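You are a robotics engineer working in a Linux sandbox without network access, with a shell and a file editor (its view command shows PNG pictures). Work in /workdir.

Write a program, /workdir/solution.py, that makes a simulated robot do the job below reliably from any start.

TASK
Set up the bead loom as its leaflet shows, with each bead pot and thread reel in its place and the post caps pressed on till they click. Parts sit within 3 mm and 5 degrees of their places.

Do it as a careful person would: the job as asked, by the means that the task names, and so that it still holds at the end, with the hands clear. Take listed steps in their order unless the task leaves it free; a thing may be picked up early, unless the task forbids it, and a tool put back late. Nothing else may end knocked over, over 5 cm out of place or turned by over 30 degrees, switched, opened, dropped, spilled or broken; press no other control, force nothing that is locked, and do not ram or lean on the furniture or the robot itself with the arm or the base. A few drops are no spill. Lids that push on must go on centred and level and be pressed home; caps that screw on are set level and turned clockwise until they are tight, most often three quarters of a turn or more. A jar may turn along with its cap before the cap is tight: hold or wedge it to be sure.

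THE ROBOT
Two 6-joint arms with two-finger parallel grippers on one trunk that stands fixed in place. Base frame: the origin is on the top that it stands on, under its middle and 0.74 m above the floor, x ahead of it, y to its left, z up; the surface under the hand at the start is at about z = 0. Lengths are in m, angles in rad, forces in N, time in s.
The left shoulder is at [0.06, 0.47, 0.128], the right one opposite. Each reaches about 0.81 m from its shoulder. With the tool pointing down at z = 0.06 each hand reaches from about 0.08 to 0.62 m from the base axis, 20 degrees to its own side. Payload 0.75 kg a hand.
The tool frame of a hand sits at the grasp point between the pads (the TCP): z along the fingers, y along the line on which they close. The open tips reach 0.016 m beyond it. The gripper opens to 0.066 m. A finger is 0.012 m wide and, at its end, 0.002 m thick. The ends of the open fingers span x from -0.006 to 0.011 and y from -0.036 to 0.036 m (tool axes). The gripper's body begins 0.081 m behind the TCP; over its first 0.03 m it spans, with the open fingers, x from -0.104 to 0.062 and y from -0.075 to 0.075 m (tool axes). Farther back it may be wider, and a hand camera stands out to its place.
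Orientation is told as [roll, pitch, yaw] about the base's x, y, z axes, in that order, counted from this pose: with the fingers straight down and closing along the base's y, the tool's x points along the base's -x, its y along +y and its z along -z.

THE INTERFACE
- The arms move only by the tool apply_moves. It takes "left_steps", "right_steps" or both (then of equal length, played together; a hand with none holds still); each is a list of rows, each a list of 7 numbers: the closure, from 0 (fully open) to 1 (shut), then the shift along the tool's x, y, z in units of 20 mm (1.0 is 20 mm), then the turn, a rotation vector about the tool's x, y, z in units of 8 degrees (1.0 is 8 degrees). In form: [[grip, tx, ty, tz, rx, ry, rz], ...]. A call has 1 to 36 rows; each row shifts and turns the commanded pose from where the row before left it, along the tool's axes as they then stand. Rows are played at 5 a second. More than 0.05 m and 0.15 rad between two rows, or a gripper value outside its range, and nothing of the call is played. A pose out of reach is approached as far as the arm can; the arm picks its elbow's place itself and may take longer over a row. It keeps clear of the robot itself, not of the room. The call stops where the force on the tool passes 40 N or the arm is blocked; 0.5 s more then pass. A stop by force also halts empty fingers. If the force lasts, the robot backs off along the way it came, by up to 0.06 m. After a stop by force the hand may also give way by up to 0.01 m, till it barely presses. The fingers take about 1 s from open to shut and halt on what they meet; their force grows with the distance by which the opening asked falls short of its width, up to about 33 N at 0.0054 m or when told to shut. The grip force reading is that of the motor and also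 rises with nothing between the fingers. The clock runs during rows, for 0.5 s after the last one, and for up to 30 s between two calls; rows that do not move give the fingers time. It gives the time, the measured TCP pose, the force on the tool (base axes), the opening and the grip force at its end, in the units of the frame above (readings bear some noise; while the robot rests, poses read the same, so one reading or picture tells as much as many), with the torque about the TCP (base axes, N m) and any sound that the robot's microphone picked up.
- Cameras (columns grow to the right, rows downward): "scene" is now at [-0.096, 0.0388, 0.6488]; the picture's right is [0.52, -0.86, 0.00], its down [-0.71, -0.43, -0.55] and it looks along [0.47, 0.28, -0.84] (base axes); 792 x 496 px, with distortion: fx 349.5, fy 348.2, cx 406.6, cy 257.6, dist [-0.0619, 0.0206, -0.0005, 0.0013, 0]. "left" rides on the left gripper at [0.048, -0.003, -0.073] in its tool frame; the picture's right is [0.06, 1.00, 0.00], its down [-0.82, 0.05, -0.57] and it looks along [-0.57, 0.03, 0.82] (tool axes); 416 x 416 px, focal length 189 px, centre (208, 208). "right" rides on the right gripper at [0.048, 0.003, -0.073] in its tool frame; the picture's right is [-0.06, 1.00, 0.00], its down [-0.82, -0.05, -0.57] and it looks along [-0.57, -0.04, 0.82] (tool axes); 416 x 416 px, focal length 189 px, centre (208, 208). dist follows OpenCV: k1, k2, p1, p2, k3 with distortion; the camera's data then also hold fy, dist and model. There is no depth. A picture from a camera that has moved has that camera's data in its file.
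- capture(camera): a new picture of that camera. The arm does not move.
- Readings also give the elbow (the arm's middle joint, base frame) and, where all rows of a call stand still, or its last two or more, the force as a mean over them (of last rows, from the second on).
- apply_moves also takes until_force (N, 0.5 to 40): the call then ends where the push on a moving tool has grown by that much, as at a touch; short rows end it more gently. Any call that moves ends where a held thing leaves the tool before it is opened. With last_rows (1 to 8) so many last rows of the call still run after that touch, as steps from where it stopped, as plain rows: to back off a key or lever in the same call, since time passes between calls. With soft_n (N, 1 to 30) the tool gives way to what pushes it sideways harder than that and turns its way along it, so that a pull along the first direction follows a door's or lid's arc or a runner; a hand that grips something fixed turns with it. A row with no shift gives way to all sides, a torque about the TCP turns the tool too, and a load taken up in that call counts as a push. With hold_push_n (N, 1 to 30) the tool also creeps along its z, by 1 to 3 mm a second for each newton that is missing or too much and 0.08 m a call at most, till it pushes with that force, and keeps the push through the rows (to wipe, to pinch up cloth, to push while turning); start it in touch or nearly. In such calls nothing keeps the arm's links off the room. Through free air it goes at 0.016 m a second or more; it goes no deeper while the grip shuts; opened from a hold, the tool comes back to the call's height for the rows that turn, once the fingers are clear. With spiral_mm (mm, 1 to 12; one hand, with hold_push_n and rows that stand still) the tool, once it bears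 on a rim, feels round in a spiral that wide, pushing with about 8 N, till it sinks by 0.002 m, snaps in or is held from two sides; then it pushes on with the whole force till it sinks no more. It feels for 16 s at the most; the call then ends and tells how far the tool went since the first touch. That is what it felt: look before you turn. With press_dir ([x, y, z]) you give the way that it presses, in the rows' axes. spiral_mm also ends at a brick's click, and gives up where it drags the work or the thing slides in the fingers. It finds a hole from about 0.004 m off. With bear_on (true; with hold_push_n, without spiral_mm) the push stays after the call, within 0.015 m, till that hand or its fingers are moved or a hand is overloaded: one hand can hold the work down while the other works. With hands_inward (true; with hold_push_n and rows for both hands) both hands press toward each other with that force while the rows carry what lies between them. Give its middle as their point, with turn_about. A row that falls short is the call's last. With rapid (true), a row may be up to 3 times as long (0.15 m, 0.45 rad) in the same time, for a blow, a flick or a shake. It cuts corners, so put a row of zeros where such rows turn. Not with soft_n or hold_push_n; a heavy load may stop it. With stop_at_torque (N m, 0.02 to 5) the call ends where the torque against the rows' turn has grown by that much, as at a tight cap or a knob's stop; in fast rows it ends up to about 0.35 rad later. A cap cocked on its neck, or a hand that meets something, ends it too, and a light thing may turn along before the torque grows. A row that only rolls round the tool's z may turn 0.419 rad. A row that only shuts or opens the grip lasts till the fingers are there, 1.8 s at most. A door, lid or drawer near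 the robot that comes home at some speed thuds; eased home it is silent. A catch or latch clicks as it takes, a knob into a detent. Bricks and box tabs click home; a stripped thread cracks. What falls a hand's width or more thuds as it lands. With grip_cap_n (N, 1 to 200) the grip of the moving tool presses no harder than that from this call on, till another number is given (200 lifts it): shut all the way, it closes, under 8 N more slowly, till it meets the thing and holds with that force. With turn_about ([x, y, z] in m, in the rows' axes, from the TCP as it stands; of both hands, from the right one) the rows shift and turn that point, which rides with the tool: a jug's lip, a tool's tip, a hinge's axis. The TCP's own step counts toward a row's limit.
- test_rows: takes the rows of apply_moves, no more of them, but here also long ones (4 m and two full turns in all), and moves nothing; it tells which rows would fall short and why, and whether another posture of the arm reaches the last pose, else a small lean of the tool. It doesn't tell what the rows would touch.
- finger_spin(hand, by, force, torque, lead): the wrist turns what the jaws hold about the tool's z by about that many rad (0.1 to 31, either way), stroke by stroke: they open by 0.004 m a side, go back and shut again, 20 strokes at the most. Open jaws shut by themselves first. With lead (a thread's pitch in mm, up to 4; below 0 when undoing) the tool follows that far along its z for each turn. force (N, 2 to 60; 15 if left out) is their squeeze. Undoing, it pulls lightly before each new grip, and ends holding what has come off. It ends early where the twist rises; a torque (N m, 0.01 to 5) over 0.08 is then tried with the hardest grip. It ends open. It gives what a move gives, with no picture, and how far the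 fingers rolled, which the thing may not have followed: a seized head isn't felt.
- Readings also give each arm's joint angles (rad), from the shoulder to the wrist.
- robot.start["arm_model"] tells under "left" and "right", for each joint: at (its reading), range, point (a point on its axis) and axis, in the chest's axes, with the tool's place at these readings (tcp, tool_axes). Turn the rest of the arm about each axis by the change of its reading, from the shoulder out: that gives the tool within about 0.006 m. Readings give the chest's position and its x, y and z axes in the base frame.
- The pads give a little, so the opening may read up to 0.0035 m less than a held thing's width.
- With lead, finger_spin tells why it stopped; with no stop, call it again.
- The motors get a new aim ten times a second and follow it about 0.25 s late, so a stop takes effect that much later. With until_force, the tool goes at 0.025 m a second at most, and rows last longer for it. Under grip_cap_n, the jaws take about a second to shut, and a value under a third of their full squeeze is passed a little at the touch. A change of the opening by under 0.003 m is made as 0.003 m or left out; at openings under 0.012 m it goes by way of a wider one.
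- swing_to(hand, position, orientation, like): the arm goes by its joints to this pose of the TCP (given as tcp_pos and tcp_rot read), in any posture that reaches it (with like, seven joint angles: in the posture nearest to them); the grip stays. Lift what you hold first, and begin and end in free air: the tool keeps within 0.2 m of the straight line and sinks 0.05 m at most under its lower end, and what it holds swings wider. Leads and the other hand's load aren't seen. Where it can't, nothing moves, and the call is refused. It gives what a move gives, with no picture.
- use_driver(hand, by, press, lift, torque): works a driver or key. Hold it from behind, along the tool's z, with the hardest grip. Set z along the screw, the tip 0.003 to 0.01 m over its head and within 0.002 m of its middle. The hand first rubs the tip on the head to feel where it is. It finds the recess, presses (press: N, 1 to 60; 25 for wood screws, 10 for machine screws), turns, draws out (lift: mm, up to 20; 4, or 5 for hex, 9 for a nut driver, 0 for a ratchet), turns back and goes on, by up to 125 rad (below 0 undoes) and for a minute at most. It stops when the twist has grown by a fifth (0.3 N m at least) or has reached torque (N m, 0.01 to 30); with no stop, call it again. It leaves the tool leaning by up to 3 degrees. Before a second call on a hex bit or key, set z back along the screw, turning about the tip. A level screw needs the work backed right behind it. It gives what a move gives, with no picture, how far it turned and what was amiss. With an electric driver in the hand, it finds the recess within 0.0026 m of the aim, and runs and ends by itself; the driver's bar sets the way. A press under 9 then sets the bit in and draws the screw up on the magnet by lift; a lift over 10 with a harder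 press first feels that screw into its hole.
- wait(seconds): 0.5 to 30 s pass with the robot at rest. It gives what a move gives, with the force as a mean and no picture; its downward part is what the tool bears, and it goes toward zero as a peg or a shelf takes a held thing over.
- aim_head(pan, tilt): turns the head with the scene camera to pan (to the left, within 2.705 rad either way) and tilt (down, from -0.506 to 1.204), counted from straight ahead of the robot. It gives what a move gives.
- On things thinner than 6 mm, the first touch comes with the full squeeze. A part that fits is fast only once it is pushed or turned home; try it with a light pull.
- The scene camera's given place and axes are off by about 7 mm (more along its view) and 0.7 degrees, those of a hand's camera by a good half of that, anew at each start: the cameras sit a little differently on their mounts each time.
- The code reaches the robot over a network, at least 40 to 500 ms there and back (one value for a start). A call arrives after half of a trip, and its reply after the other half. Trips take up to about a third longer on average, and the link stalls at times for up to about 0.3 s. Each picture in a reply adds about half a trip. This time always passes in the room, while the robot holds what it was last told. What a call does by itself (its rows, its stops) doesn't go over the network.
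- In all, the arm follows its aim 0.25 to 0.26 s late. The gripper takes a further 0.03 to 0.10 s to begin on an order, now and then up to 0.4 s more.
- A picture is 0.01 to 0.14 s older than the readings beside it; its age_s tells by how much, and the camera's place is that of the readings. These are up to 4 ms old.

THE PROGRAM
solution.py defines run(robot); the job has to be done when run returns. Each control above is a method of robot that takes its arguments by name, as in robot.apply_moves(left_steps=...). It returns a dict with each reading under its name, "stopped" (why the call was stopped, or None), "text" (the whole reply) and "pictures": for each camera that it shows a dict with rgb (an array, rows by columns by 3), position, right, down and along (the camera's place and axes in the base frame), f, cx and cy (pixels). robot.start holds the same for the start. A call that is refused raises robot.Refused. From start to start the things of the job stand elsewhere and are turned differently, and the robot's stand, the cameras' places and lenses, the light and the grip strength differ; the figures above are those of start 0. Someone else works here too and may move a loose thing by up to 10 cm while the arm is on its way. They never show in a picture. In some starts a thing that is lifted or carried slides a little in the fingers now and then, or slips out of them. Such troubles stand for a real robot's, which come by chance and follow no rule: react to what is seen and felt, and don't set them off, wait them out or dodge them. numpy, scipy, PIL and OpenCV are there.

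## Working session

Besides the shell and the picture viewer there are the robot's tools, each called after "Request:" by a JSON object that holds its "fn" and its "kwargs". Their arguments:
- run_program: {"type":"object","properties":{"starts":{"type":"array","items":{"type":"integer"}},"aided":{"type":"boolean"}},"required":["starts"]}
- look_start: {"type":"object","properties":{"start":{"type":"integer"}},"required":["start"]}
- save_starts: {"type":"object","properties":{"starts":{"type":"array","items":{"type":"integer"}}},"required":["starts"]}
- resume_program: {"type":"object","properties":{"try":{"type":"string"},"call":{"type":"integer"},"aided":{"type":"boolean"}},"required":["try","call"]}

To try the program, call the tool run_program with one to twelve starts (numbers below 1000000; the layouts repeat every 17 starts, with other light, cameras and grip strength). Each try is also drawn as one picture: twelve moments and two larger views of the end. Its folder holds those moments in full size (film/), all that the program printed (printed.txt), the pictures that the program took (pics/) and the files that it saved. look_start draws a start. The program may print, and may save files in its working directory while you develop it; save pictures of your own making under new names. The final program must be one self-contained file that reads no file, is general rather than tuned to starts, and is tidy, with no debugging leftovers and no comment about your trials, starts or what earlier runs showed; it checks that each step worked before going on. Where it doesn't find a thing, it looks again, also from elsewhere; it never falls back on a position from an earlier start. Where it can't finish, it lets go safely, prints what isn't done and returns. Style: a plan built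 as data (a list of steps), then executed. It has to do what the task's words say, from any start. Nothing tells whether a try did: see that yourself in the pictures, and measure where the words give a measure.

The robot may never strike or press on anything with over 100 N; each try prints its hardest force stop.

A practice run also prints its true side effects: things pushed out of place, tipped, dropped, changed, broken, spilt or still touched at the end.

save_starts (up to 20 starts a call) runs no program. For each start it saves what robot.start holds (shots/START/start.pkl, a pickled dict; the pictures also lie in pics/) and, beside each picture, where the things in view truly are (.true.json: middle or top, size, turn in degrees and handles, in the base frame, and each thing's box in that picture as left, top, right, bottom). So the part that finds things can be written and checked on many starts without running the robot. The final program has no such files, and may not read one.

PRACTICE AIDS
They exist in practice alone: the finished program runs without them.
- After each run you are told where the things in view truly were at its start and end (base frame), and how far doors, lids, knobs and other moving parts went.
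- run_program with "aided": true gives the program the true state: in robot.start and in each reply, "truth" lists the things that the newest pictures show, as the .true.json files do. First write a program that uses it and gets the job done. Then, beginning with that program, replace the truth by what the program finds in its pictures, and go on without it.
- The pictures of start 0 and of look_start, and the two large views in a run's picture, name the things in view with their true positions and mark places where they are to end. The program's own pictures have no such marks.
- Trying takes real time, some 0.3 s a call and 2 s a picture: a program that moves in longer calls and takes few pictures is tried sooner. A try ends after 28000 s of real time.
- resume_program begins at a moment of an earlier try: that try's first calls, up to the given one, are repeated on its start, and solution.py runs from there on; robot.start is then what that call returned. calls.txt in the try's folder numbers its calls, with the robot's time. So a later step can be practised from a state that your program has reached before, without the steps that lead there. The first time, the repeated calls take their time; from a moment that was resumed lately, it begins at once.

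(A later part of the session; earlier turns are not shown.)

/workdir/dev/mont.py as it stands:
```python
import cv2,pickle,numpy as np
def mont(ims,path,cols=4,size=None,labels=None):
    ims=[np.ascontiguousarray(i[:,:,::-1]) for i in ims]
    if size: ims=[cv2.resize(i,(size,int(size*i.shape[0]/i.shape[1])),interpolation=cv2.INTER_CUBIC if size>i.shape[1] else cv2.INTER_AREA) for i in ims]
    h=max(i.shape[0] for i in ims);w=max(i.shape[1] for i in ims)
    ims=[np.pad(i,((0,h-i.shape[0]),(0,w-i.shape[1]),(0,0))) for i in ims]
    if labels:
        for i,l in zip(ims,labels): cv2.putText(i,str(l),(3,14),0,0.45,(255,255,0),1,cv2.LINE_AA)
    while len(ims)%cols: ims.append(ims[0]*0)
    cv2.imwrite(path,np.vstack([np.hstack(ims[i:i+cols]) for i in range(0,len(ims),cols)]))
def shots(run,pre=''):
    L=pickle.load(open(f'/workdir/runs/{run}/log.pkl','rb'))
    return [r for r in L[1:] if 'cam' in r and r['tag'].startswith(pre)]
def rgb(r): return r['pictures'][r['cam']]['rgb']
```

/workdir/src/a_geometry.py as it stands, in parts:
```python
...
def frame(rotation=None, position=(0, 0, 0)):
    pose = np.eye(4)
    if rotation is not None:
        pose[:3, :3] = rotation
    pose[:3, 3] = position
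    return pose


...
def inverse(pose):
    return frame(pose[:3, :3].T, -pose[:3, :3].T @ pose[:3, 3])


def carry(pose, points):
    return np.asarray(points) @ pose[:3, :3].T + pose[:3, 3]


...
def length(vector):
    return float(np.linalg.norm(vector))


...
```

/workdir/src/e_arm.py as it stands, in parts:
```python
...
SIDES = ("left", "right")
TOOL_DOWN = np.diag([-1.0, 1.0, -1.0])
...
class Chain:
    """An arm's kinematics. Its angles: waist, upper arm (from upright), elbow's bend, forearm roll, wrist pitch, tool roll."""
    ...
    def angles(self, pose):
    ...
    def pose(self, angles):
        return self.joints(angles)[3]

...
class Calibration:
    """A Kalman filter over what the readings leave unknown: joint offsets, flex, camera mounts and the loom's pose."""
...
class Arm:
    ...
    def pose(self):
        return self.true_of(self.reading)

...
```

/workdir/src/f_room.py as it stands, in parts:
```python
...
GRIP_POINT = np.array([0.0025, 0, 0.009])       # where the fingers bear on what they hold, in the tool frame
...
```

View /workdir/tmp/a.png

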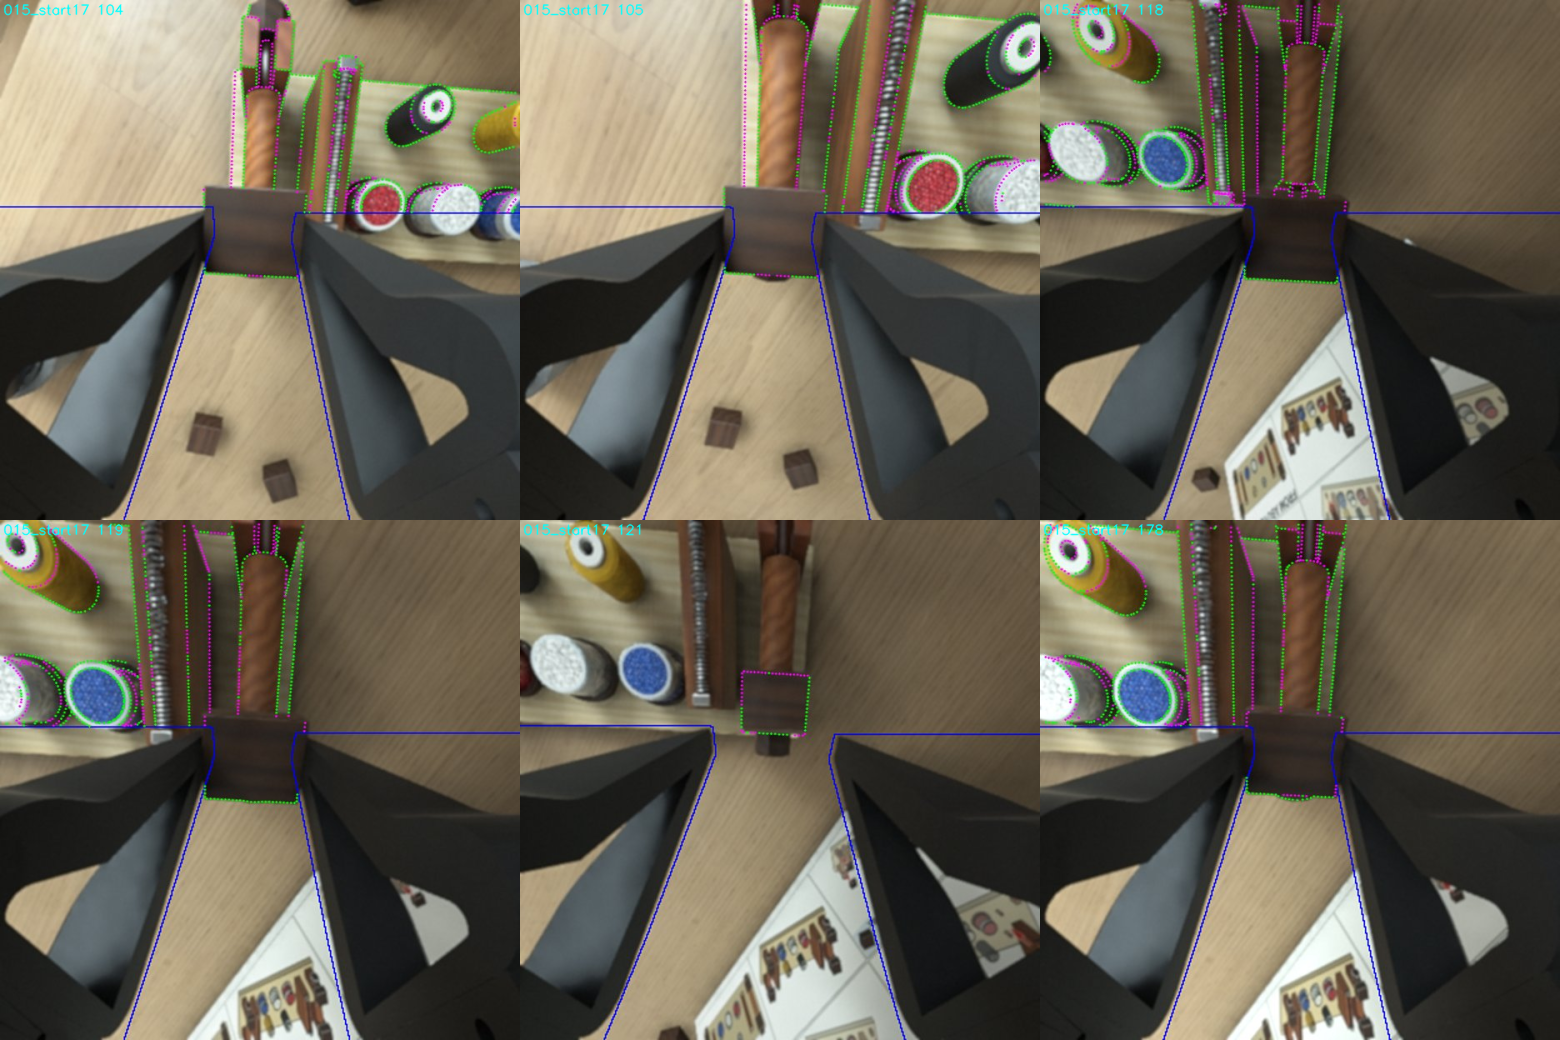

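```bash
cd /workdir; cat dev/t18.py; cat src/c_vision.py | sed -n 1,290p
```

```text
exec(open('/workdir/dev/load.py').read())
def tr(d,kind,at):
    T=[t for t in d['truth'] if truth_kind(t['name']) is kind]
    T=[t for t in T if length(np.array(t['centre'])-at)<0.012]
    return T[0] if T else None
def entries(pat):
  for run in sorted(os.path.basename(p) for p in glob.glob('/workdir/runs/'+pat)):
    L=open(f'/workdir/runs/{run}/log.txt').read().split('\n'); last=None; prev=None
    for i,l in enumerate(L):
        w=l.split()
        if len(w)>2 and w[2].endswith('_loom'): prev=last; last=int(w[2][:3])
        if 'at entry' in l:
            chk=next((int(x.split()[2][:3]) for x in L[i:i+14] if '_check' in x),None)
            yield run,prev,last,chk,any('spiral' in x for x in L[i:i+3])
def true_goal(run,d,kind,goal,chk):
    if kind.shape=='cap':
        t=tr(d,KINDS['post'],goal[:3,3]-[0,0,.032]); return t and np.array(t['centre'])+[0,0,.032]
    if chk is None: return None
    d2=load_view(run,chk)[3]; t=tr(d2,kind,goal[:3,3])
    l1,l2=([t for t in x['truth'] if 'loom' in t['name']] for x in (d,d2))
    if not(t and l1 and l2) or l1[0]['centre']!=l2[0]['centre']: return None
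    return np.array(t['centre'])
def goal_of(load,loom):
    return min((loom.pose@frame(None,(s.place+BOARD_TOP*UP)*MM) for s in PLAN if s.kind is load.kind),key=lambda g:length(g[:2,3]-load.at[:2]))
def axes(tool):
    y=unit(tool[:3,1]*[1,1,0]); return np.array([np.cross(y,-UP),y,UP])
if __name__=='__main__':
  R={}
  for run,prev,n,chk,sp in entries(sys.argv[1]):
    v,B,O,d=load_view(run,n); load,loom=B[:2]; goal=goal_of(load,loom); t=tr(d,load.kind,load.at); g=true_goal(run,d,load.kind,goal,chk)
    if t is None or g is None: continue
    e=axes(d['tool'])@((load.at-t['centre'])-(goal[:3,3]-g))*1000
    R.setdefault(load.kind.shape,[]).append((e,run[-2:],n,sp))
  for k,L in R.items():
    E=np.array([x[0] for x in L]); print(k,len(E),'mean',E.mean(0),'sd',E.std(0),'spirals',sum(x[3] for x in L))
    print('    ',' '.join('%s:%d%s%s'%(x[1],x[2],np.round(x[0],1),'S'*x[3]) for x in L if k=='cap' or np.abs(x[0][:2]).max()>1.8))


# ---------------------------------------------------------------- pictures

TO_TONES = np.array([[0.3, 0.5, 0.2], [1, -1, 0], [0, 1, -1]], np.float32)   # brightness, redness, yellowness
TONE_SPREAD = np.array([0.30, 0.07, 0.11])
DARK_FLOOR = 12.0
PAINT_NAMES = list(PAINTS)
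PAINT_TONES = np.array([PAINTS[name][:3] for name in PAINT_NAMES])


class View:
    """A picture with its camera's pose (x right, y down, z along) and the steps in tone at each pixel."""

    def __init__(self, picture, pose=None):
        self.rgb = np.asarray(picture["rgb"])
        self.size = np.array(self.rgb.shape[1::-1])
        self.focal = np.array([picture["f"], picture.get("fy", picture["f"])])
        self.centre = np.array([picture["cx"], picture["cy"]]) - 0.5
        self.dist = np.asarray(picture["dist"], float) if picture.get("dist") is not None else None
        axes = Rotation.from_matrix(np.c_[picture["right"], picture["down"], picture["along"]]).as_matrix()
        self.told_pose = frame(axes, picture["position"])
        self.pose = self.told_pose if pose is None else pose
        self.hidden = np.zeros(self.rgb.shape[:2], np.uint8)
        self._steps = {}

    def steps(self, blur):
        """Gradients along x and y, scaled so that an edge gives its full step in log tone."""
        if blur not in self._steps:
            image = self.rgb.astype(np.float32)
            sharp = cv2.GaussianBlur(image, (0, 0), blur)
            scale = 2.5 * np.hypot(blur, 0.9) / (cv2.GaussianBlur(image, (0, 0), 2.0 + blur) + DARK_FLOOR)
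            self._steps[blur] = [cv2.transform(cv2.Scharr(sharp, cv2.CV_32F, *way, scale=1 / 32) * scale.astype(np.float32),
                                               TO_TONES) for way in ((1, 0), (0, 1))]
        return self._steps[blur]

    def pixels(self, local):
        """Pixels of points that are given in the camera's axes."""
        flat = local[..., :2] / np.maximum(local[..., 2:], 1e-3)
        if self.dist is not None:
            k1, k2, p1, p2, _ = self.dist
            x, y = flat[..., 0], flat[..., 1]
            r2 = np.minimum(x * x + y * y, 4.0)
            gain = 1 + k1 * r2 + k2 * r2 * r2
            flat = np.stack([x * gain + 2 * p1 * x * y + p2 * (r2 + 2 * x * x),
                             y * gain + p1 * (r2 + 2 * y * y) + 2 * p2 * x * y], -1)
        return flat * self.focal + self.centre

    def project(self, points):
        return self.pixels(carry(inverse(self.pose), points))

    def rays(self, pixels):
        pixels = np.asarray(pixels, float).reshape(-1, 2)
        local = np.c_[(pixels - self.centre) / self.focal, np.ones(len(pixels))]
        if self.dist is not None:
            for _ in range(6):
                local[:, :2] += (pixels - self.pixels(local)) / self.focal
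        return local @ self.pose[:3, :3].T / np.linalg.norm(local, axis=1)[:, None]

    def on_level(self, pixels, z):
        rays, eye = self.rays(pixels), self.pose[:3, 3]
        return eye + rays * ((z - eye[2]) / np.minimum(rays[:, 2], -1e-3))[:, None]

    def shows(self, pixels, border=3):
        inside = ((pixels > border) & (pixels < self.size - 1 - border)).all(-1)
        column, row = np.moveaxis(np.clip(np.rint(pixels), 0, self.size - 1).astype(int), -1, 0)
        return inside & (self.hidden[row, column] == 0)


@dataclass(eq=False)
class Body:
    kind: Kind
    pose: np.ndarray
    askew: bool = False     # it doesn't sit as it should, and its pose is only roughly known

    @property
    def solids(self):
        return self.kind.solids

    @property
    def at(self):
        return self.pose[:3, 3]

    @property
    def rise(self):
        """How far it reaches above and below its middle."""
        return np.abs(self.pose[2, :3]) @ self.kind.half


def cast_rays(view, rays, bodies):
    """For each ray: how far it goes, and the normal, the paint and the number of the body that it meets."""
    eye = view.pose[:3, 3]
    down = rays[:, 2] < -1e-3
    reach = np.where(down, -eye[2] / np.where(down, rays[:, 2], -1), 9.0) + 0.004
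    normal = np.tile(UP, (len(rays), 1))
    paint, owner = np.full(len(rays), PAINT_NAMES.index("table")), np.full(len(rays), -1)
    for number, body in enumerate(bodies):
        origin, local = carry(inverse(body.pose), eye), rays @ body.pose[:3, :3]
        for solid in body.solids:
            towards = solid.middle - origin
            near = np.flatnonzero(towards @ towards - (local @ towards) ** 2 < solid.radius ** 2)
            if len(near):
                distance, face = solid.cast(origin, local[near])
                first = distance < reach[near]
                near = near[first]
                reach[near], normal[near] = distance[first], face[first] @ body.pose[:3, :3].T
                paint[near], owner[near] = PAINT_NAMES.index(solid.paint), number
    return reach, normal, paint, owner


class Outline:
    """Points on the edges of some bodies that a view should show, with the step in tone to expect at each."""

    def __init__(self, view, bodies, others=(), spacing=3.0):
        points, normals, owners = [], [], []
        for number, body in enumerate(bodies):
            to_camera = inverse(view.pose) @ body.pose
            eye = inverse(to_camera)[:3, 3]
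            ends = np.vstack([solid.edges(eye) for solid in body.solids])
            local = carry(to_camera, ends)
            depth = np.maximum(local[:, :, 2].mean(1), 0.04)
            span = np.minimum(np.linalg.norm(np.diff(view.pixels(local), axis=1)[:, 0], axis=1),
                              2 * view.focal[0] * np.linalg.norm(ends[:, 1] - ends[:, 0], axis=1) / depth)
            count = np.diff(np.floor(np.r_[0, np.cumsum(span)] / spacing)).astype(int)
            edge = np.repeat(np.arange(len(ends)), count)
            share = (np.arange(len(edge)) - np.repeat(np.cumsum(count) - count, count) + 0.5) / count[edge]
            along = ends[edge, 1] - ends[edge, 0]
            spots = ends[edge, 0] + share[:, None] * along
            local = carry(to_camera, spots)
            pixels = view.pixels(local)
            way = view.pixels(carry(to_camera, spots + 1e-3 * along)) - pixels
            keep = (local[:, 2] > 0.02) & view.shows(pixels)
            points.append(spots[keep])
            normals.append(way[keep, ::-1] * [1, -1] / np.linalg.norm(way[keep], axis=1)[:, None])
            owners.append(np.full(keep.sum(), number))
        self.view, self.bodies = view, bodies
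        self.points, self.normals, self.owners = np.vstack(points), np.vstack(normals), np.concatenate(owners)
        self._keep_visible([*bodies, *others])

    def _keep_visible(self, scene):
        view, n = self.view, len(self.points)
        pixels = self.pixels(view.pose, [body.pose for body in self.bodies])
        world = self.in_frame(np.eye(4), [body.pose for body in self.bodies])
        distance = np.linalg.norm(world - view.pose[:3, 3], axis=1)
        offsets = np.array([-0.12, 0.12, -1.6, 1.6])[:, None, None]
        reach, normal, paint, owner = cast_rays(view, view.rays(pixels + offsets * self.normals), scene)
        reach, normal, paint, owner = reach.reshape(4, n), normal.reshape(4, n, 3), paint.reshape(4, n), owner.reshape(4, n)
        slack = 0.0012 + 0.006 * distance
        here = (np.abs(reach[:2] - distance) < slack) & (owner[:2] == self.owners)
        covered = (reach[:2] < distance - slack).any(0)
        step = PAINT_TONES[paint[1]] - PAINT_TONES[paint[0]]
        contrast = np.linalg.norm(step / TONE_SPREAD, axis=1)
        self.plain = contrast < 0.8
        folded = ((normal[0] * normal[1]).sum(1) < 0.7) | ~here.all(0)
        clear = (paint[2:] == paint[:2]).all(0)
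        self.strength = np.where(self.plain, 0.35, np.clip(contrast / 3, 0.35, 1)) * np.where(clear, 1, 0.4)
        self.detector = np.where(self.plain[:, None], [1 / 0.3, 0, 0],
                                 step / TONE_SPREAD ** 2 / np.maximum(contrast, 0.1)[:, None] ** 2)
        self.paints = paint[:2].T
        self.select(here.any(0) & ~covered & (~self.plain | (folded & clear)))

    def select(self, keep):
        for name in ("points", "normals", "owners", "plain", "strength", "detector", "paints"):
            setattr(self, name, getattr(self, name)[keep])

    def in_frame(self, outer, poses):
        local = np.empty_like(self.points)
        back = inverse(outer)
        for number, pose in enumerate(poses):
            mine = self.owners == number
            local[mine] = carry(back @ pose, self.points[mine])
        return local

    def pixels(self, camera, poses):
        return self.view.pixels(self.in_frame(camera, poses))

    def response(self, pixels, blur):
        """How much the picture at pixels[i, j] looks like edge point i; about 1 for a full match."""
        grid = pixels.astype(np.float32)
        along_x, along_y = (cv2.remap(steps, grid, None, cv2.INTER_LINEAR) for steps in self.view.steps(blur))
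        value = (np.einsum("ijk,ik->ij", along_x, (self.detector * self.normals[:, :1]).astype(np.float32))
                 + np.einsum("ijk,ik->ij", along_y, (self.detector * self.normals[:, 1:]).astype(np.float32)))
        return np.where(self.plain[:, None], np.abs(value), value)

    def match(self, pixels, reach):
        """Each point's offset along its normal to the likeliest edge nearby, and how good that edge is."""
        offsets = np.arange(-np.ceil(2 * reach) - 1, np.ceil(2 * reach) + 1.5) / 2
        profile = self.response(pixels[:, None] + offsets[:, None] * self.normals[:, None], 0.6)
        left, middle, right = profile[:, :-2], profile[:, 1:-1], profile[:, 2:]
        peak = (middle >= left) & (middle > right) & (middle > 0.15)
        merit = np.where(peak, np.minimum(middle, 1.0) * np.exp(-0.5 * (offsets[1:-1] / (0.8 * reach)) ** 2), 0)
        best = (np.arange(len(pixels)), merit.argmax(1))
        bend = np.minimum(left[best] - 2 * middle[best] + right[best], -1e-6)
        offset = offsets[1:-1][best[1]] + 0.25 * (left[best] - right[best]) / bend
        quality = np.where(peak[best], np.clip(middle[best] / 0.5, 0, 1), 0)
        return np.where(quality > 0, offset, 0), quality


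@dataclass
class Fit:
    values: np.ndarray      # the fitted unknowns
    spread: np.ndarray      # their covariance
    support: np.ndarray     # for each body, the share of its outline that the picture bears out
    seen: np.ndarray        # for each body, how much outline is in view


def place_all(view, bodies, model, values):
    view.pose, poses = model(values)
    for body, pose in zip(bodies, poses):
        body.pose = pose


def search(view, bodies, others, model, trials, blur, spacing=4.0):
    """Scores rows of trial values, all near the first one, by how well the bodies' outlines meet edges."""
    place_all(view, bodies, model, trials[0])
    outline = Outline(view, bodies, others, spacing)
    if len(outline.points) < 6:
        return np.zeros(len(trials))
    start = outline.in_frame(*model(trials[0]))
    slopes = np.stack([(outline.in_frame(*model(trials[0] + step)) - start) / 1e-4
                       for step in np.eye(trials.shape[1]) * 1e-4], 1).astype(np.float32)
    scores = []
    for moves in np.array_split(trials - trials[0], 1 + len(trials) * len(start) // 100000):
        local = start[:, None].astype(np.float32) + moves.astype(np.float32) @ slopes
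        scores.append(outline.strength @ np.clip(outline.response(view.pixels(local), blur), -0.2, 0.7))
    return np.concatenate(scores) / (0.7 * outline.strength.sum())


def refine(view, bodies, others, model, values, prior, reaches=(5, 3, 2, 1.5), mean=None, trust=1.0):
    """Fits the unknowns of `model` (values -> camera pose, body poses) to the edges; `prior` is their covariance."""
    values, spacing = np.array(values, float), 2.5
    mean = np.zeros(len(values)) if mean is None else mean
    firmness = np.linalg.inv(np.diag(np.square(prior)) if np.ndim(prior) == 1 else prior)
    system = firmness
    for reach in reaches:
        place_all(view, bodies, model, values)
        outline = Outline(view, bodies, others, spacing)
        if len(outline.points) < 4:
            return Fit(values, np.linalg.inv(firmness), np.zeros(len(bodies)), np.zeros(len(bodies)))
        pixels = outline.pixels(*model(values))
        offset, quality = outline.match(pixels, reach)
        slope = np.stack([((outline.pixels(*model(values + step)) - pixels) * outline.normals).sum(1) / 1e-5
                          for step in np.eye(len(values)) * 1e-5], 1)
        change = np.zeros(len(values))
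        for scale in (reach, reach / 2, reach / 3, reach / 3):
            weight = trust * outline.strength * quality / (1 + ((offset - slope @ change) / scale) ** 2) ** 2
            system = firmness + slope.T * weight @ slope
            change = np.linalg.solve(system, slope.T * weight @ offset - firmness @ (values - mean))
        values += change
    place_all(view, bodies, model, values)
    borne = outline.strength * quality * (np.abs(offset - slope @ change) < 1.0)
    seen = np.bincount(outline.owners, outline.strength, len(bodies))
    return Fit(values, np.linalg.inv(system), np.bincount(outline.owners, borne, len(bodies)) / np.maximum(seen, 1e-6),
               seen * spacing)


def locate(view, bodies, others, model, prior, trust=1.0):
    """Like refine, but first searches, from coarse to fine, as far as the prior lets the outline stray."""
    prior = np.diag(np.square(prior)) if np.ndim(prior) == 1 else prior
    root, values = np.linalg.cholesky(prior), np.zeros(len(prior))
    place_all(view, bodies, model, values)
    outline = Outline(view, bodies, others, 6.0)
    if len(outline.points) < len(prior):
        return refine(view, bodies, others, model, values, prior, trust=trust)
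    pixels = outline.pixels(*model(values))
    slope = np.stack([(outline.pixels(*model(1e-3 * way)) - pixels).ravel() / 1e-3 for way in root.T], 1)
    _, sizes, ways = np.linalg.svd(slope / np.sqrt(len(pixels)), full_matrices=False)
    reach, per_pixel = 2.7 * sizes, ways @ root.T / np.maximum(sizes, 1e-6)[:, None]
    while reach.max() > 3.5:
        step = 2.0
        while np.prod(2 * np.round(reach / step) + 1) > 5000:
            step *= 1.1
        moves = lattice(0 * reach, **{f"v{k}": (half, step) for k, half in enumerate(reach)})
        trials = values + moves @ per_pixel
        scores = search(view, bodies, others, model, trials, round(step / 2), max(4.0, step))
        values = trials[(scores - 0.004 * (np.linalg.solve(root, trials.T) ** 2).sum(0)).argmax()]
        reach = np.minimum(reach, 1.2 * step)
    return refine(view, bodies, others, model, values, prior, (4, 3, 2, 1.5), trust=trust)


def lattice(start, **axes):
    """Trial values: `start`, then a grid about it; axes are given as v<index>=(half width, step)."""
    start = np.asarray(start, float)
    ticks = [np.arange(-round(half / step), round(half / step) + 1) * step for half, step in axes.values()]
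    grid = np.zeros((int(np.prod([len(t) for t in ticks])), len(start)))
    grid[:, [int(name[1:]) for name in axes]] = np.stack(np.meshgrid(*ticks), -1).reshape(len(grid), -1)
    return np.vstack([start, start + grid])
```

```bash
cd /workdir; for d in runs/013* runs/015*; do awk -v d=$d '/==/{part=$4" "$5} /held first/{print d, part, $0}' $d/log.txt; done | python3 -c "
import sys,re
for l in sys.stdin:
    v=[float(x) for x in re.findall(r'-?\d+\.\d',l.split('change')[1])]
    if max(abs(v[0]),abs(v[2]))>2 or abs(v[4])>2: print(l.strip()[5:])
" | head -70
```

```text
013_start19 black reel  218 c113 held first 0.33 best 0.61 change [1.5 -0.0 -3.0 | 0.0 0.1 -0.0]
013_start19 yellow reel  291 c156 held first 0.67 best 0.68 change [-0.7 0.1 0.9 | -0.0 6.0 0.0]
013_start19 comb at  364 c200 held first 0.61 best 0.68 change [0.9 0.1 -2.6 | 0.1 0.5 -0.1]
013_start19 post at  404 c223 held first 0.51 best 0.90 change [-1.3 0.2 -2.7 | -0.2 1.1 0.1]
013_start19 post at  513 c287 held first 0.50 best 0.89 change [0.9 0.1 -1.6 | 0.0 -7.6 0.0]
013_start19 post at  557 c311 held first 0.66 best 0.92 change [-0.2 -0.1 -3.3 | 0.0 0.7 -0.1]
013_start19 cap at  959 c519 held first 0.78 best 0.84 change [1.0 0.1 -2.1 | -0.0 0.9 0.0]
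013_start20 red pot   86 c39 held first 0.59 best 0.67 change [-2.3 0.1 -0.9 | 0.0 -6.7 0.0]
013_start20 white pot  130 c66 held first 0.44 best 0.46 change [2.3 -0.0 -2.5 | 0.0 -0.4 -0.0]
013_start20 blue pot  238 c107 held first 0.49 best 0.54 change [1.8 0.0 -3.1 | -0.0 0.6 0.0]
013_start20 comb at  366 c182 held first 0.68 best 0.74 change [0.2 0.1 3.3 | 0.1 0.9 0.0]
013_start20 post at  525 c270 held first 0.42 best 0.86 change [0.2 0.2 -2.4 | 0.0 0.3 0.0]
013_start20 post at  572 c295 held first 0.68 best 0.77 change [-1.6 0.1 -2.1 | 0.1 0.8 -0.0]
013_start20 roller at  648 c341 held first 0.51 best 0.57 change [-1.5 0.3 -2.2 | -0.0 0.6 0.3]
013_start20 cap at  690 c364 held first 0.14 best 0.80 change [1.6 0.1 3.0 | 0.0 0.2 0.0]
013_start20 cap at  865 c470 held first 0.79 best 0.87 change [-0.5 0.0 0.7 | -0.0 -6.8 0.0]
013_start21 red pot   96 c43 held first 0.47 best 0.82 change [-1.3 0.0 -5.4 | 0.0 -6.6 0.0]
013_start21 white pot  145 c68 held first 0.70 best 0.94 change [-3.0 -0.1 -0.9 | -0.0 -6.8 -0.0]
013_start21 comb at  326 c186 held first 0.57 best 0.67 change [1.1 0.0 -3.1 | -0.0 1.2 -0.0]
013_start22 red pot   79 c34 held first 0.59 best 0.74 change [0.2 -0.0 -3.4 | -0.0 -7.2 -0.0]
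013_start22 blue pot  165 c84 held first 0.44 best 0.64 change [2.9 0.0 0.5 | -0.0 -0.2 0.0]
013_start22 comb at  274 c156 held first 0.63 best 0.65 change [0.0 -0.0 -2.3 | -0.0 0.4 -0.1]
013_start23 blue pot  165 c86 held first 0.36 best 0.46 change [2.5 0.0 -3.1 | 0.0 -0.6 -0.0]
013_start23 comb at  285 c160 held first 0.71 best 0.77 change [-0.9 0.2 2.2 | 0.1 1.0 0.0]
013_start23 comb at  291 c164 held first 0.74 best 0.79 change [-0.4 -0.0 2.7 | 0.1 0.5 0.0]
013_start23 comb at  322 c183 held first 0.72 best 0.77 change [-0.5 0.4 -2.9 | 0.2 0.7 0.1]
013_start23 post at  377 c208 held first 0.51 best 0.87 change [-0.2 0.2 -1.6 | 0.0 -3.7 0.0]
013_start23 post at  461 c251 held first 0.61 best 0.87 change [2.0 -0.1 -2.1 | 0.1 0.3 -0.1]
013_start23 post at  505 c269 held first 0.75 best 0.90 change [0.3 0.0 0.4 | 0.0 -2.2 -0.0]
013_start23 post at  568 c301 held first 0.78 best 0.87 change [0.3 0.0 -2.4 | 0.0 -1.5 0.0]
013_start23 cap at  950 c519 held first 0.68 best 0.97 change [1.9 -0.0 -2.1 | 0.0 0.4 -0.0]
013_start25 red pot   78 c34 held first 0.65 best 0.73 change [1.8 0.0 -3.3 | 0.0 0.0 -0.0]
013_start25 white pot  139 c72 held first 0.62 best 0.62 change [0.9 0.0 -3.6 | -0.0 6.7 0.0]
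013_start25 post at  481 c282 held first 0.78 best 0.90 change [0.3 0.2 -2.6 | -0.1 -0.7 0.1]
013_start25 roller at  573 c339 held first 0.38 best 0.50 change [1.0 -0.2 -3.7 | -0.1 1.3 -0.5]
013_start25 cap at  795 c453 held first 0.46 best 0.82 change [-1.1 0.0 0.2 | -0.0 -6.8 0.0]
015_start12 cap at  135 c67 held first 0.63 best 0.90 change [-0.3 0.0 0.1 | -0.0 -6.9 -0.0]
015_start13 cap at  125 c68 held first 0.51 best 0.71 change [-1.3 0.0 0.1 | -0.0 6.8 0.0]
015_start13 cap at  161 c97 held first 0.72 best 0.74 change [1.7 0.1 -4.1 | -0.0 6.1 0.1]
015_start13 cap at  186 c106 held first 0.49 best 0.91 change [-1.6 -0.0 0.1 | -0.0 7.0 0.0]
015_start13 cap at  212 c125 held first 0.61 best 0.88 change [-1.0 0.0 0.7 | -0.0 2.1 -0.0]
015_start13 cap at  216 c130 held first 0.72 best 0.73 change [1.1 0.0 -2.1 | -0.0 1.3 0.0]
015_start13 cap at  222 c135 held first 0.61 best 0.91 change [-0.4 -0.0 1.1 | -0.0 6.8 0.0]
015_start15 cap at  115 c60 held first 0.64 best 0.81 change [-0.5 0.0 4.5 | 0.0 -0.6 0.0]
015_start15 cap at  119 c64 held first 0.64 best 0.83 change [1.4 0.0 -3.0 | -0.0 0.8 0.0]
015_start15 cap at  164 c88 held first 0.16 best 0.72 change [-0.7 0.0 -4.0 | 0.0 0.2 -0.0]
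015_start15 cap at  191 c107 held first 0.54 best 0.85 change [-0.4 -0.0 -0.2 | 0.0 5.7 -0.0]
015_start15 cap at  226 c126 held first 0.57 best 0.68 change [0.0 -0.0 -3.4 | 0.0 0.3 -0.0]
015_start15 cap at  253 c145 held first 0.53 best 0.85 change [1.3 0.0 -3.4 | 0.0 5.7 -0.0]
015_start15 cap at  279 c164 held first 0.18 best 0.72 change [-4.5 0.0 4.4 | 0.0 8.9 -0.0]
015_start15 cap at  284 c169 held first 0.51 best 0.51 change [1.2 -0.0 -2.7 | 0.0 1.5 0.0]
015_start15 cap at  297 c178 held first 0.38 best 0.47 change [1.4 -0.0 -2.9 | 0.0 0.7 -0.0]
015_start15 cap at  329 c202 held first 0.45 best 0.94 change [1.7 -0.0 -2.8 | -0.0 6.1 0.0]
015_start17 white pot  117 c61 held first 0.36 best 0.53 change [1.8 0.0 -2.6 | 0.0 0.3 -0.0]
015_start17 blue pot  166 c81 held first 0.69 best 0.72 change [0.6 0.1 1.0 | 0.0 6.8 0.0]
015_start17 post at  635 c313 held first 0.56 best 0.89 change [1.5 0.2 -2.2 | 0.1 0.8 -0.0]
015_start17 post at  674 c337 held first 0.75 best 0.90 change [0.7 0.0 -2.1 | -0.0 -0.1 0.0]
015_start17 roller at  723 c365 held first 0.46 best 0.48 change [0.4 -0.1 -3.2 | -0.0 1.4 -0.4]
015_start17 cap at  824 c410 held first 0.60 best 0.78 change [0.5 -0.0 1.7 | -0.0 6.8 0.0]
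015_start17 cap at  934 c474 held first 0.56 best 0.77 change [-1.4 0.0 -0.1 | -0.0 -6.9 0.0]
015_start17 cap at 1158 c594 held first 0.05 best 0.61 change [5.1 0.0 3.6 | -0.0 0.7 0.0]
015_start17 cap at 1197 c614 held first 0.54 best 0.62 change [-2.7 -0.0 4.0 | -0.0 -6.9 0.0]
015_start3 cap at  149 c86 held first 0.47 best 0.71 change [-0.0 0.0 -2.8 | 0.0 -6.8 -0.0]
015_start3 cap at  155 c91 held first 0.78 best 0.85 change [-0.1 0.1 1.4 | 0.0 -7.6 -0.0]
015_start3 cap at  266 c162 held first 0.75 best 0.90 change [-0.4 0.0 0.0 | -0.0 -7.2 0.0]
015_start3 cap at  330 c200 held first 0.45 best 0.94 change [0.5 0.1 -1.6 | -0.0 -7.8 0.0]
015_start4 cap at  167 c65 held first 0.76 best 0.90 change [1.3 -0.0 -2.5 | -0.0 0.6 -0.0]
015_start9 cap at  130 c67 held first 0.59 best 0.79 change [0.1 -0.0 0.1 | 0.0 6.4 -0.0]
015_start9 cap at  248 c143 held first 0.75 best 0.75 change [-0.0 0.0 -0.4 | 0.0 6.4 -0.0]
015_start9 cap at  314 c181 held first 0.50 best 0.63 change [-0.1 0.0 1.5 | -0.0 -6.7 0.0]
```

```bash
cd /workdir; cat dev/load.py; python3 dev/t18.py '013*' ; python3 dev/t18.py '015_start17'
```

```text
import glob, sys, pickle, time
sys.path.insert(0,'/workdir/dev')
from mont import *
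for _f in sorted(glob.glob('/workdir/src/[a-z]_*.py')):
    exec(compile(open(_f).read(),_f,'exec'))
np.set_printoptions(precision=2,suppress=True,linewidth=200)
def draw(view,bodies,others=(),zoom=2,crop=None,match=2):
    im=cv2.resize(view.rgb,None,fx=zoom,fy=zoom,interpolation=cv2.INTER_CUBIC)
    o=Outline(view,bodies,others,3.0/zoom*1.5)
    if len(o.points):
        px=o.pixels(view.pose,[b.pose for b in bodies]); off,q=o.match(px,match)
        for p,f,k in zip(px,off,q):
            cv2.circle(im,tuple(np.rint(((p+0.5)*zoom-0.5)*4).astype(int).tolist()),3,(0,255,0) if k>0.3 and abs(f)<1 else (255,0,255),-1,cv2.LINE_AA,2)
    if crop is not None:
        x0,y0,x1,y1=[int(max(0,c*zoom)) for c in crop]; im=im[y0:y1,x0:x1]
    return im
def truth_pose(t): return upright(*t['centre'][:2],t['foot_top_z'][0],np.radians(t['yaw']))
def truth_kind(n):
    for k in('cap','post','comb','roller'):
        if k in n: return KINDS[k]
    return KINDS.get(n.split()[0]+' '+n.split()[-1])
def truth_body(t):
    k=truth_kind(t['name'])
    return Body(k,upright(*t['centre'],np.radians(t['yaw']))) if k else Body(LOOM,LOOM.standing(*t['centre'][:2],np.radians(t['yaw'])))
def start_of(s): return pickle.load(open(f'/workdir/shots/{s}/start.pkl','rb'))
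def truth_of(s):
    import json
    d=json.load(open(glob.glob(f'/workdir/shots/{s}/pics/*scene*.true.json')[0]))
    return d if isinstance(d,list) else [v for v in d.values() if isinstance(v,list)][0]
exec(open('/workdir/dev/hooks.py').read())
ALLK=dict(KINDS,loom=LOOM,leaflet=LEAFLET)
def load_view(run,n):
    d=pickle.load(open(glob.glob('/workdir/runs/%s/v/%03d_*.pkl'%(run,n))[0],'rb')); T=d['told']
    v=View(dict(rgb=cv2.imdecode(d['png'],1),f=d['focal'][0],fy=d['focal'][1],cx=d['centre'][0]+.5,cy=d['centre'][1]+.5,dist=d['dist'],right=T[:3,0],down=T[:3,1],along=T[:3,2],position=T[:3,3]),d['pose'])
    v.hidden=cv2.imdecode(d['hidden'],0)
    return v,[Body(ALLK[k],p) for k,p in d['bodies']],[Body(ALLK[k],p) for k,p in d['others']],d
def views_of(run,tag): return [int(os.path.basename(f)[:3]) for f in sorted(glob.glob('/workdir/runs/%s/v/*_%s.pkl'%(run,tag)))]
pot 12 mean [-0.07  0.02 -0.18] sd [1.06 0.59 1.43] spirals 0
     23:26[ 2.3 -0.4  1.6]
reel 12 mean [-0.54 -0.13 -0.58] sd [1.04 0.43 0.78] spirals 0
     19:45[-3.  -0.2 -2.1]
comb 10 mean [-0.16 -0.3  -0.49] sd [0.51 0.45 0.79] spirals 0
     
post 18 mean [-1.05 -0.06 -1.2 ] sd [0.66 0.68 0.9 ] spirals 0
     19:63[-2.3  0.3 -2.2]
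roller 8 mean [0.28 0.59 1.34] sd [0.52 0.62 0.89] spirals 0
     23:93[-0.3  1.8  1.1]
cap 8 mean [-0.95  0.24 -1.92] sd [1.16 0.27 0.89] spirals 0
     19:118[ 0.2  0.1 -3.2] 19:141[-0.6  0.5 -1.2] 20:94[-2.4 -0.  -2.3] 20:102[ 1.3  0.8 -0.7] 23:105[-2.   0.2 -2.2] 23:127[-1.4  0.3 -0.6] 25:103[-1.8  0.2 -2.5] 25:113[-1.  -0.1 -2.7]
pot 1 mean [-0.29 -0.63  0.81] sd [0. 0. 0.] spirals 0
     
reel 2 mean [-0.37 -1.1  -0.69] sd [0.35 1.01 0.04] spirals 0
     17:33[-0.7 -2.1 -0.7]
comb 2 mean [ 0.27  0.18 -0.02] sd [0.42 0.7  0.33] spirals 0
     
post 4 mean [-1.4  -0.09 -0.81] sd [1.05 0.48 0.63] spirals 0
     17:69[-2.2  0.5  0. ] 17:75[-2.7 -0.  -0.4]
roller 2 mean [-0.47  0.03  2.12] sd [0.91 0.79 2.83] spirals 0
     
cap 3 mean [-1.21 -0.41 -3.13] sd [0.32 0.65 2.71] spirals 0
     17:105[-0.8  0.4  0.6] 17:119[-1.2 -0.5 -4.3] 17:178[-1.6 -1.2 -5.7]
```

```bash
cd /workdir; cat dev/t15.py; cat > dev/t25.py <<'EOF'
# true in-hand position of the carried part over each carry
exec(open('/workdir/dev/load.py').read())
def calls(run):
    f=open(f'/workdir/runs/{run}/calls.pkl','rb'); st=pickle.load(f); L=[]
    while True:
        try: L.append(pickle.load(f))
        except Exception: return st,L
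for run in sorted(os.path.basename(p) for p in glob.glob('/workdir/runs/'+sys.argv[1])):
    try: st,L=calls(run)
    except Exception: continue
    vs=sorted(glob.glob(f'/workdir/runs/{run}/v/*.pkl'))
    cal=Calibration(); s=pickle.load(open(vs[-1],'rb'))['state']
    if len(s)!=len(cal.state): continue
    cal.state=s
    ch={side:Chain(st,side) for side in SIDES}
    cur=None; out=[]
    for n,(name,k,r,_) in enumerate(L):
        if name!='apply_moves': continue
        side='left' if 'left_steps' in k else 'right'; cl=k[side+'_steps'][-1][0]
        if cl<1 or r[side+'_width']<0.008:
            if cur: out.append(cur)
            cur=None; continue
        rd=frame(Rotation.from_euler('xyz',r[side+'_tcp_rot']).as_matrix()@TOOL_DOWN,r[side+'_tcp_pos'])
        T=ch[side].pose(ch[side].angles(rd)+cal[side,'offsets'])
        c=[t for t in r.get('truth') or [] if 'loom' not in t['name'] and length(np.array(t['centre'])-carry(T,GRIP_POINT))<0.03]
        if not c: continue
        t=min(c,key=lambda t:length(np.array(t['centre'])-carry(T,GRIP_POINT)))
        cur=cur or []
        cur.append((n+1,t['name'].split()[-1],carry(inverse(T),t['centre'])*1000,1000*(t['foot_top_z'][1]-t['foot_top_z'][0]),T[2,3]))
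    for cur in out:
        P=np.array([c[2] for c in cur]); free=[i for i,c in enumerate(cur)][:-2]
        if len(free)>2 and (np.ptp(P[free],axis=0).max()>float(sys.argv[2])):
            print(run,cur[0][1],' '.join('%d:%s h%d'%(c[0],np.round(c[2]).astype(int),round(c[3])) for c in cur[:7]))
    print(run,len(out),'carries')
EOF
python3 dev/t25.py '01[1-3]*' 4
```

```text
import pickle,sys,numpy as np
def calls(run):
    f=open('/workdir/runs/%s/calls.pkl'%run,'rb'); out=[]
    while True:
        try: out.append(pickle.load(f))
        except Exception: break
    return out[0],out[1:]
if __name__=='__main__':
  for run in sys.argv[1:]:
    s,C=calls(run)
    for i,(name,k,r,aim) in enumerate(C):
        if r.get('stopped') and 'block' in r['stopped']:
            side='left' if 'left_steps' in k or k.get('hand')=='left' else 'right'
            print(run,i+1,side,r['stopped'][:90],np.round(r[side+'_joint angles'],3),np.round(r[side+'_elbow'],3),np.round(r[side+'_tcp_pos'],3),np.round(r[side+'_tcp_rot'],2))
011_start12 pot 30:[-2 -6 14] h28 31:[-2 -5 14] h29 32:[-2  2 17] h28 34:[-2  3 16] h29 35:[-2  3 16] h29 36:[-1  3 16] h29 38:[-2  3 16] h28
011_start12 1 carries
011_start15 1 carries
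011_start9 pot 57:[11  3 10] h28 58:[10  4 10] h28 59:[9 0 9] h29 61:[ 8  1 10] h32 62:[ 8  1 10] h32 63:[8 1 9] h32 65:[ 8  2 10] h33
011_start9 comb 177:[ 4 -2 13] h60 178:[ 4 -3 13] h60 179:[ 2 -1 17] h60 181:[ 2  0 16] h61 182:[ 2  0 16] h61 183:[ 2  0 16] h61 185:[ 2  0 17] h61
011_start9 post 264:[ 5  0 14] h64 265:[ 6  0 14] h64 266:[ 4  0 22] h65 268:[ 4  1 21] h67 269:[ 4  1 21] h67 270:[ 4  1 21] h67 272:[ 5  1 22] h64
011_start9 11 carries
012_start12 0 carries
012_start13 reel 124:[ 0 -3  8] h38 125:[ 0 -2  8] h38 126:[-3  1  7] h39 128:[-3  1  8] h39 129:[-3  1  8] h38 130:[-3  2  8] h39 132:[-3  2  7] h38
012_start13 comb 170:[-3  5 14] h60 171:[-2  4 15] h61 172:[-1 -2 15] h61 174:[-1 -2 14] h61 175:[-1 -2 15] h60 176:[-2 -3 15] h61 178:[-1 -2 15] h61
012_start13 comb 193:[-3 -3 16] h60 194:[-3 -3 16] h60 195:[ 5  5 15] h65 196:[ 7  3 14] h61 198:[ 6  2 14] h61 199:[ 6  2 14] h61 200:[ 7  3 14] h60
012_start13 post 240:[ 7  5 13] h64 241:[ 6  5 13] h64 242:[ 6 -5 13] h64 244:[ 5 -5 13] h64 245:[ 6 -6 12] h65 246:[ 6 -5 13] h64 248:[ 5 -5 13] h64
012_start13 post 263:[-1 -1  8] h64 264:[-1  0  7] h64 265:[ 6 -6 10] h64 267:[ 6 -6 10] h64 268:[ 5 -6 11] h64 269:[ 5 -6 10] h64 270:[ 6 -6 11] h64
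012_start13 post 282:[ 0 -4 13] h64 283:[ 0 -4 12] h65 284:[ 4  2 12] h64 286:[ 3  3 13] h64 287:[ 4  2 13] h64 288:[ 4  2 12] h65 290:[ 3  3 13] h64
012_start13 post 305:[9 3 6] h67 306:[9 3 6] h68 307:[5 2 9] h65 309:[5 3 9] h64 310:[ 4  3 10] h64 311:[ 4  3 10] h64 313:[4 3 9] h64
012_start13 roller 330:[0 5 5] h23 331:[0 4 5] h23 332:[-1 -2  6] h31 334:[-1 -3  6] h32 335:[-2 -2  6] h32 336:[-1 -3  7] h32 338:[-1 -3  6] h32
012_start13 cap 420:[ 5  2 11] h16 421:[ 4  1 11] h16 422:[ 2 -2 12] h16 424:[ 3 -3 12] h17 425:[ 2 -2 12] h17 426:[ 2 -2 11] h17 428:[ 2 -2 12] h17
012_start13 17 carries
012_start15 0 carries
012_start2 6 carries
012_start9 0 carries
013_start18 0 carries
013_start19 pot 64:[-2  1 15] h28 65:[-3  1 14] h29 66:[-2 -3 15] h29 68:[-2 -3 16] h29 69:[-3 -2 15] h29 70:[-2 -2 16] h28 72:[-3 -3 15] h29
013_start19 post 266:[ 5  1 10] h64 267:[ 4  1 10] h65 268:[ 3  1 10] h65 270:[3 2 9] h65 271:[3 2 9] h64 272:[3 3 9] h65 274:[4 2 9] h64
013_start19 post 308:[ 7  2 10] h64 309:[ 5  3 11] h64 310:[6 1 7] h65 312:[7 1 8] h64 313:[7 1 8] h64 314:[7 1 8] h64 316:[6 1 8] h64
013_start19 17 carries
013_start20 comb 175:[ 2  0 17] h60 176:[ 2  1 16] h60 177:[ 2  1 15] h62 179:[ 2  0 18] h60 180:[ 2  0 19] h61 181:[ 3  0 19] h61 183:[ 2  0 18] h61
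013_start20 cap 361:[ 6 -1 10] h16 362:[ 6  0 10] h17 363:[ 7  0 13] h17 365:[ 7 -1 14] h17 366:[ 7 -1 13] h18 367:[ 6  0 13] h17 369:[ 6  0 14] h17
013_start20 15 carries
013_start21 pot 40:[ 0  0 15] h28 41:[-1  0 14] h28 42:[-4 -2 12] h28 44:[-4 -2 11] h32 45:[-4 -2 12] h31 46:[-5 -2 12] h33 48:[-3 -2 12] h32
013_start21 pot 91:[ 3 -2 16] h28 92:[ 4 -4 16] h29 93:[ 1 -1 17] h29 95:[ 1  0 18] h29 96:[ 2  0 17] h29 97:[ 2  0 18] h29 99:[ 1  0 17] h29
013_start21 reel 114:[ 5 -3  8] h39 115:[ 5 -4  8] h39 116:[ 3 -1 11] h39 118:[ 3  0 11] h38 119:[ 3 -1 11] h39 120:[ 3  0 11] h39 122:[ 3  0 11] h39
013_start21 comb 160:[ 2  1 16] h60 161:[ 1  1 16] h61 162:[ 6 -2 16] h61 164:[ 4 -2 16] h62 165:[ 5 -2 17] h62 166:[ 5 -2 17] h62 168:[ 5 -2 16] h61
013_start21 post 229:[10 -3 12] h64 230:[11 -3 12] h64 231:[ 6 -1 14] h64 233:[ 6 -1 14] h64 234:[ 6  0 14] h65 235:[ 6 -1 14] h64 237:[ 6 -1 14] h64
013_start21 10 carries
013_start22 6 carries
013_start23 pot 37:[ 5  6 14] h28 38:[ 5  5 14] h29 39:[ 6  1 14] h29 41:[ 7  1 14] h30 42:[ 7  1 13] h30 43:[ 6  1 13] h29 45:[ 7  2 13] h30
013_start23 pot 60:[ 1 -1 15] h28 61:[ 1 -1 15] h28 62:[ 4  2 16] h29 64:[ 4  2 15] h29 65:[ 5  2 16] h29 66:[ 5  2 16] h29 68:[ 4  2 15] h28
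013_start23 pot 83:[13  3 11] h28 84:[11  3 12] h28 85:[ 8  3 15] h28 87:[ 9  3 14] h29 88:[ 8  3 14] h29 89:[ 9  2 14] h29 91:[ 9  3 14] h28
013_start23 reel 134:[-2  0 12] h38 135:[-2  0 11] h38 136:[ 1  0 11] h38 138:[ 2  0 11] h39 139:[ 1  0 12] h38 140:[ 1 -1 11] h38 142:[ 2  0 11] h39
013_start23 comb 157:[ 1  4 15] h60 158:[ 1  3 15] h60 159:[ 1  2 20] h61 161:[ 1  1 23] h60 162:[ 0  0 23] h60 163:[ 1  1 23] h60 165:[ 0  1 23] h61
013_start23 post 205:[ 3  2 11] h64 206:[ 2  2 11] h66 207:[ 7  0 12] h66 209:[ 7 -1 12] h64 210:[ 7  0 12] h64 211:[ 7  0 12] h64 213:[ 6 -1 12] h64
013_start23 post 248:[ 7  2 11] h64 249:[ 7  3 11] h64 250:[ 9 -1  9] h64 252:[10 -1 10] h65 253:[ 9 -1  9] h64 254:[ 9 -2  9] h64 256:[ 9 -1  9] h64
013_start23 post 343:[ 6  0 11] h64 344:[ 6 -1  9] h64 345:[ 2  1 10] h64 347:[ 3  1 10] h64 348:[ 2  1 11] h64 349:[ 2  0 10] h64 351:[ 2  1 11] h64
013_start23 roller 394:[ 5 -4  8] h23 395:[ 6 -4  8] h24 396:[5 0 6] h25 398:[ 4 -1  7] h25 399:[5 0 6] h24 400:[ 5 -1  6] h25 402:[5 0 6] h25
013_start23 cap 450:[3 1 8] h16 451:[3 2 9] h17 452:[ 7 -1  6] h17 454:[ 8 -1  6] h16 455:[ 8 -2  7] h17 456:[ 7 -1  7] h16 458:[ 7 -1  7] h16
013_start23 cap 487:[-2  0  8] h16 488:[-1  0  8] h17 489:[ 0 -3  9] h16 491:[ 0 -3  9] h17 492:[-10  -1   8] h23 494:[ 0 -3  9] h16 496:[ 1 -2  9] h16
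013_start23 19 carries
013_start24 2 carries
013_start25 pot 90:[11  2 14] h28 91:[11  2 14] h29 92:[ 7  5 16] h28 94:[ 6  5 16] h29 95:[ 6  4 16] h29 96:[ 7  5 15] h28 98:[ 6  5 15] h28
013_start25 reel 139:[ 6 -3  8] h38 140:[ 7 -3  8] h38 141:[ 3 -5 10] h39 143:[ 3 -4 10] h38 144:[ 3 -4 10] h38 145:[ 4 -5  9] h39 147:[ 3 -4 10] h38
013_start25 comb 162:[ 9  2 11] h60 163:[10  2 12] h61 164:[ 9 -2 13] h60 166:[ 9 -2 13] h60 167:[ 9 -1 13] h60 168:[ 9 -2 12] h61 170:[ 8 -1 13] h60
013_start25 comb 185:[ 5 -5 15] h60 186:[ 5 -6 14] h60 187:[ 7 -3 16] h60 189:[ 7 -2 16] h61 190:[ 7 -2 16] h60 191:[ 6 -1 16] h60 193:[ 6 -2 16] h61
013_start25 post 208:[ 6 -4 10] h64 209:[ 6 -5 10] h64 210:[ 1 -6 11] h64 212:[ 1 -4 11] h64 213:[ 1 -5 11] h64 214:[ 1 -4 10] h65 216:[ 2 -4 11] h65
013_start25 post 255:[ 1 -5 11] h64 256:[ 2 -6 11] h64 257:[ 4  5 11] h65 259:[ 3  5 12] h65 260:[ 4  5 12] h64 261:[ 3  3 12] h64 263:[ 3  4 11] h64
013_start25 post 279:[ 4  1 14] h64 280:[ 3  2 14] h64 281:[ 5 -5 12] h64 283:[ 6 -4 11] h64 284:[ 5 -4 11] h65 285:[ 5 -4 12] h64 287:[ 6 -4 12] h64
013_start25 roller 304:[ 3 -3  6] h23 305:[ 2 -5  6] h25 306:[ 9 -3  8] h31 308:[ 9 -3  8] h31 309:[ 9 -2  9] h32 310:[ 9 -3  8] h31 312:[ 9 -2  9] h32
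013_start25 roller 336:[4 4 9] h23 337:[5 4 9] h24 338:[-1  3  8] h33 340:[-1  2  9] h36 341:[-2  2  9] h36 342:[-2  2  9] h37 344:[-1  2  9] h38
013_start25 cap 372:[11 -3  8] h16 373:[11 -3  7] h17 374:[9 4 8] h16 376:[8 5 9] h16 377:[8 5 9] h17 378:[8 4 8] h17 379:[9 5 8] h16
013_start25 cap 397:[ 4  4 10] h16 398:[ 5  5 10] h16 399:[ 7 -2 11] h16 401:[ 7 -2 11] h16 402:[ 7 -2 11] h17 403:[ 8 -2 11] h16 405:[ 7 -2 11] h17
013_start25 cap 450:[3 4 9] h16 451:[5 5 9] h17 452:[ 8 -3  9] h17 454:[ 8 -3 10] h20 455:[ 7 -2 10] h20 456:[ 8 -2  9] h20 458:[ 7 -2 10] h20
013_start25 17 carries
```

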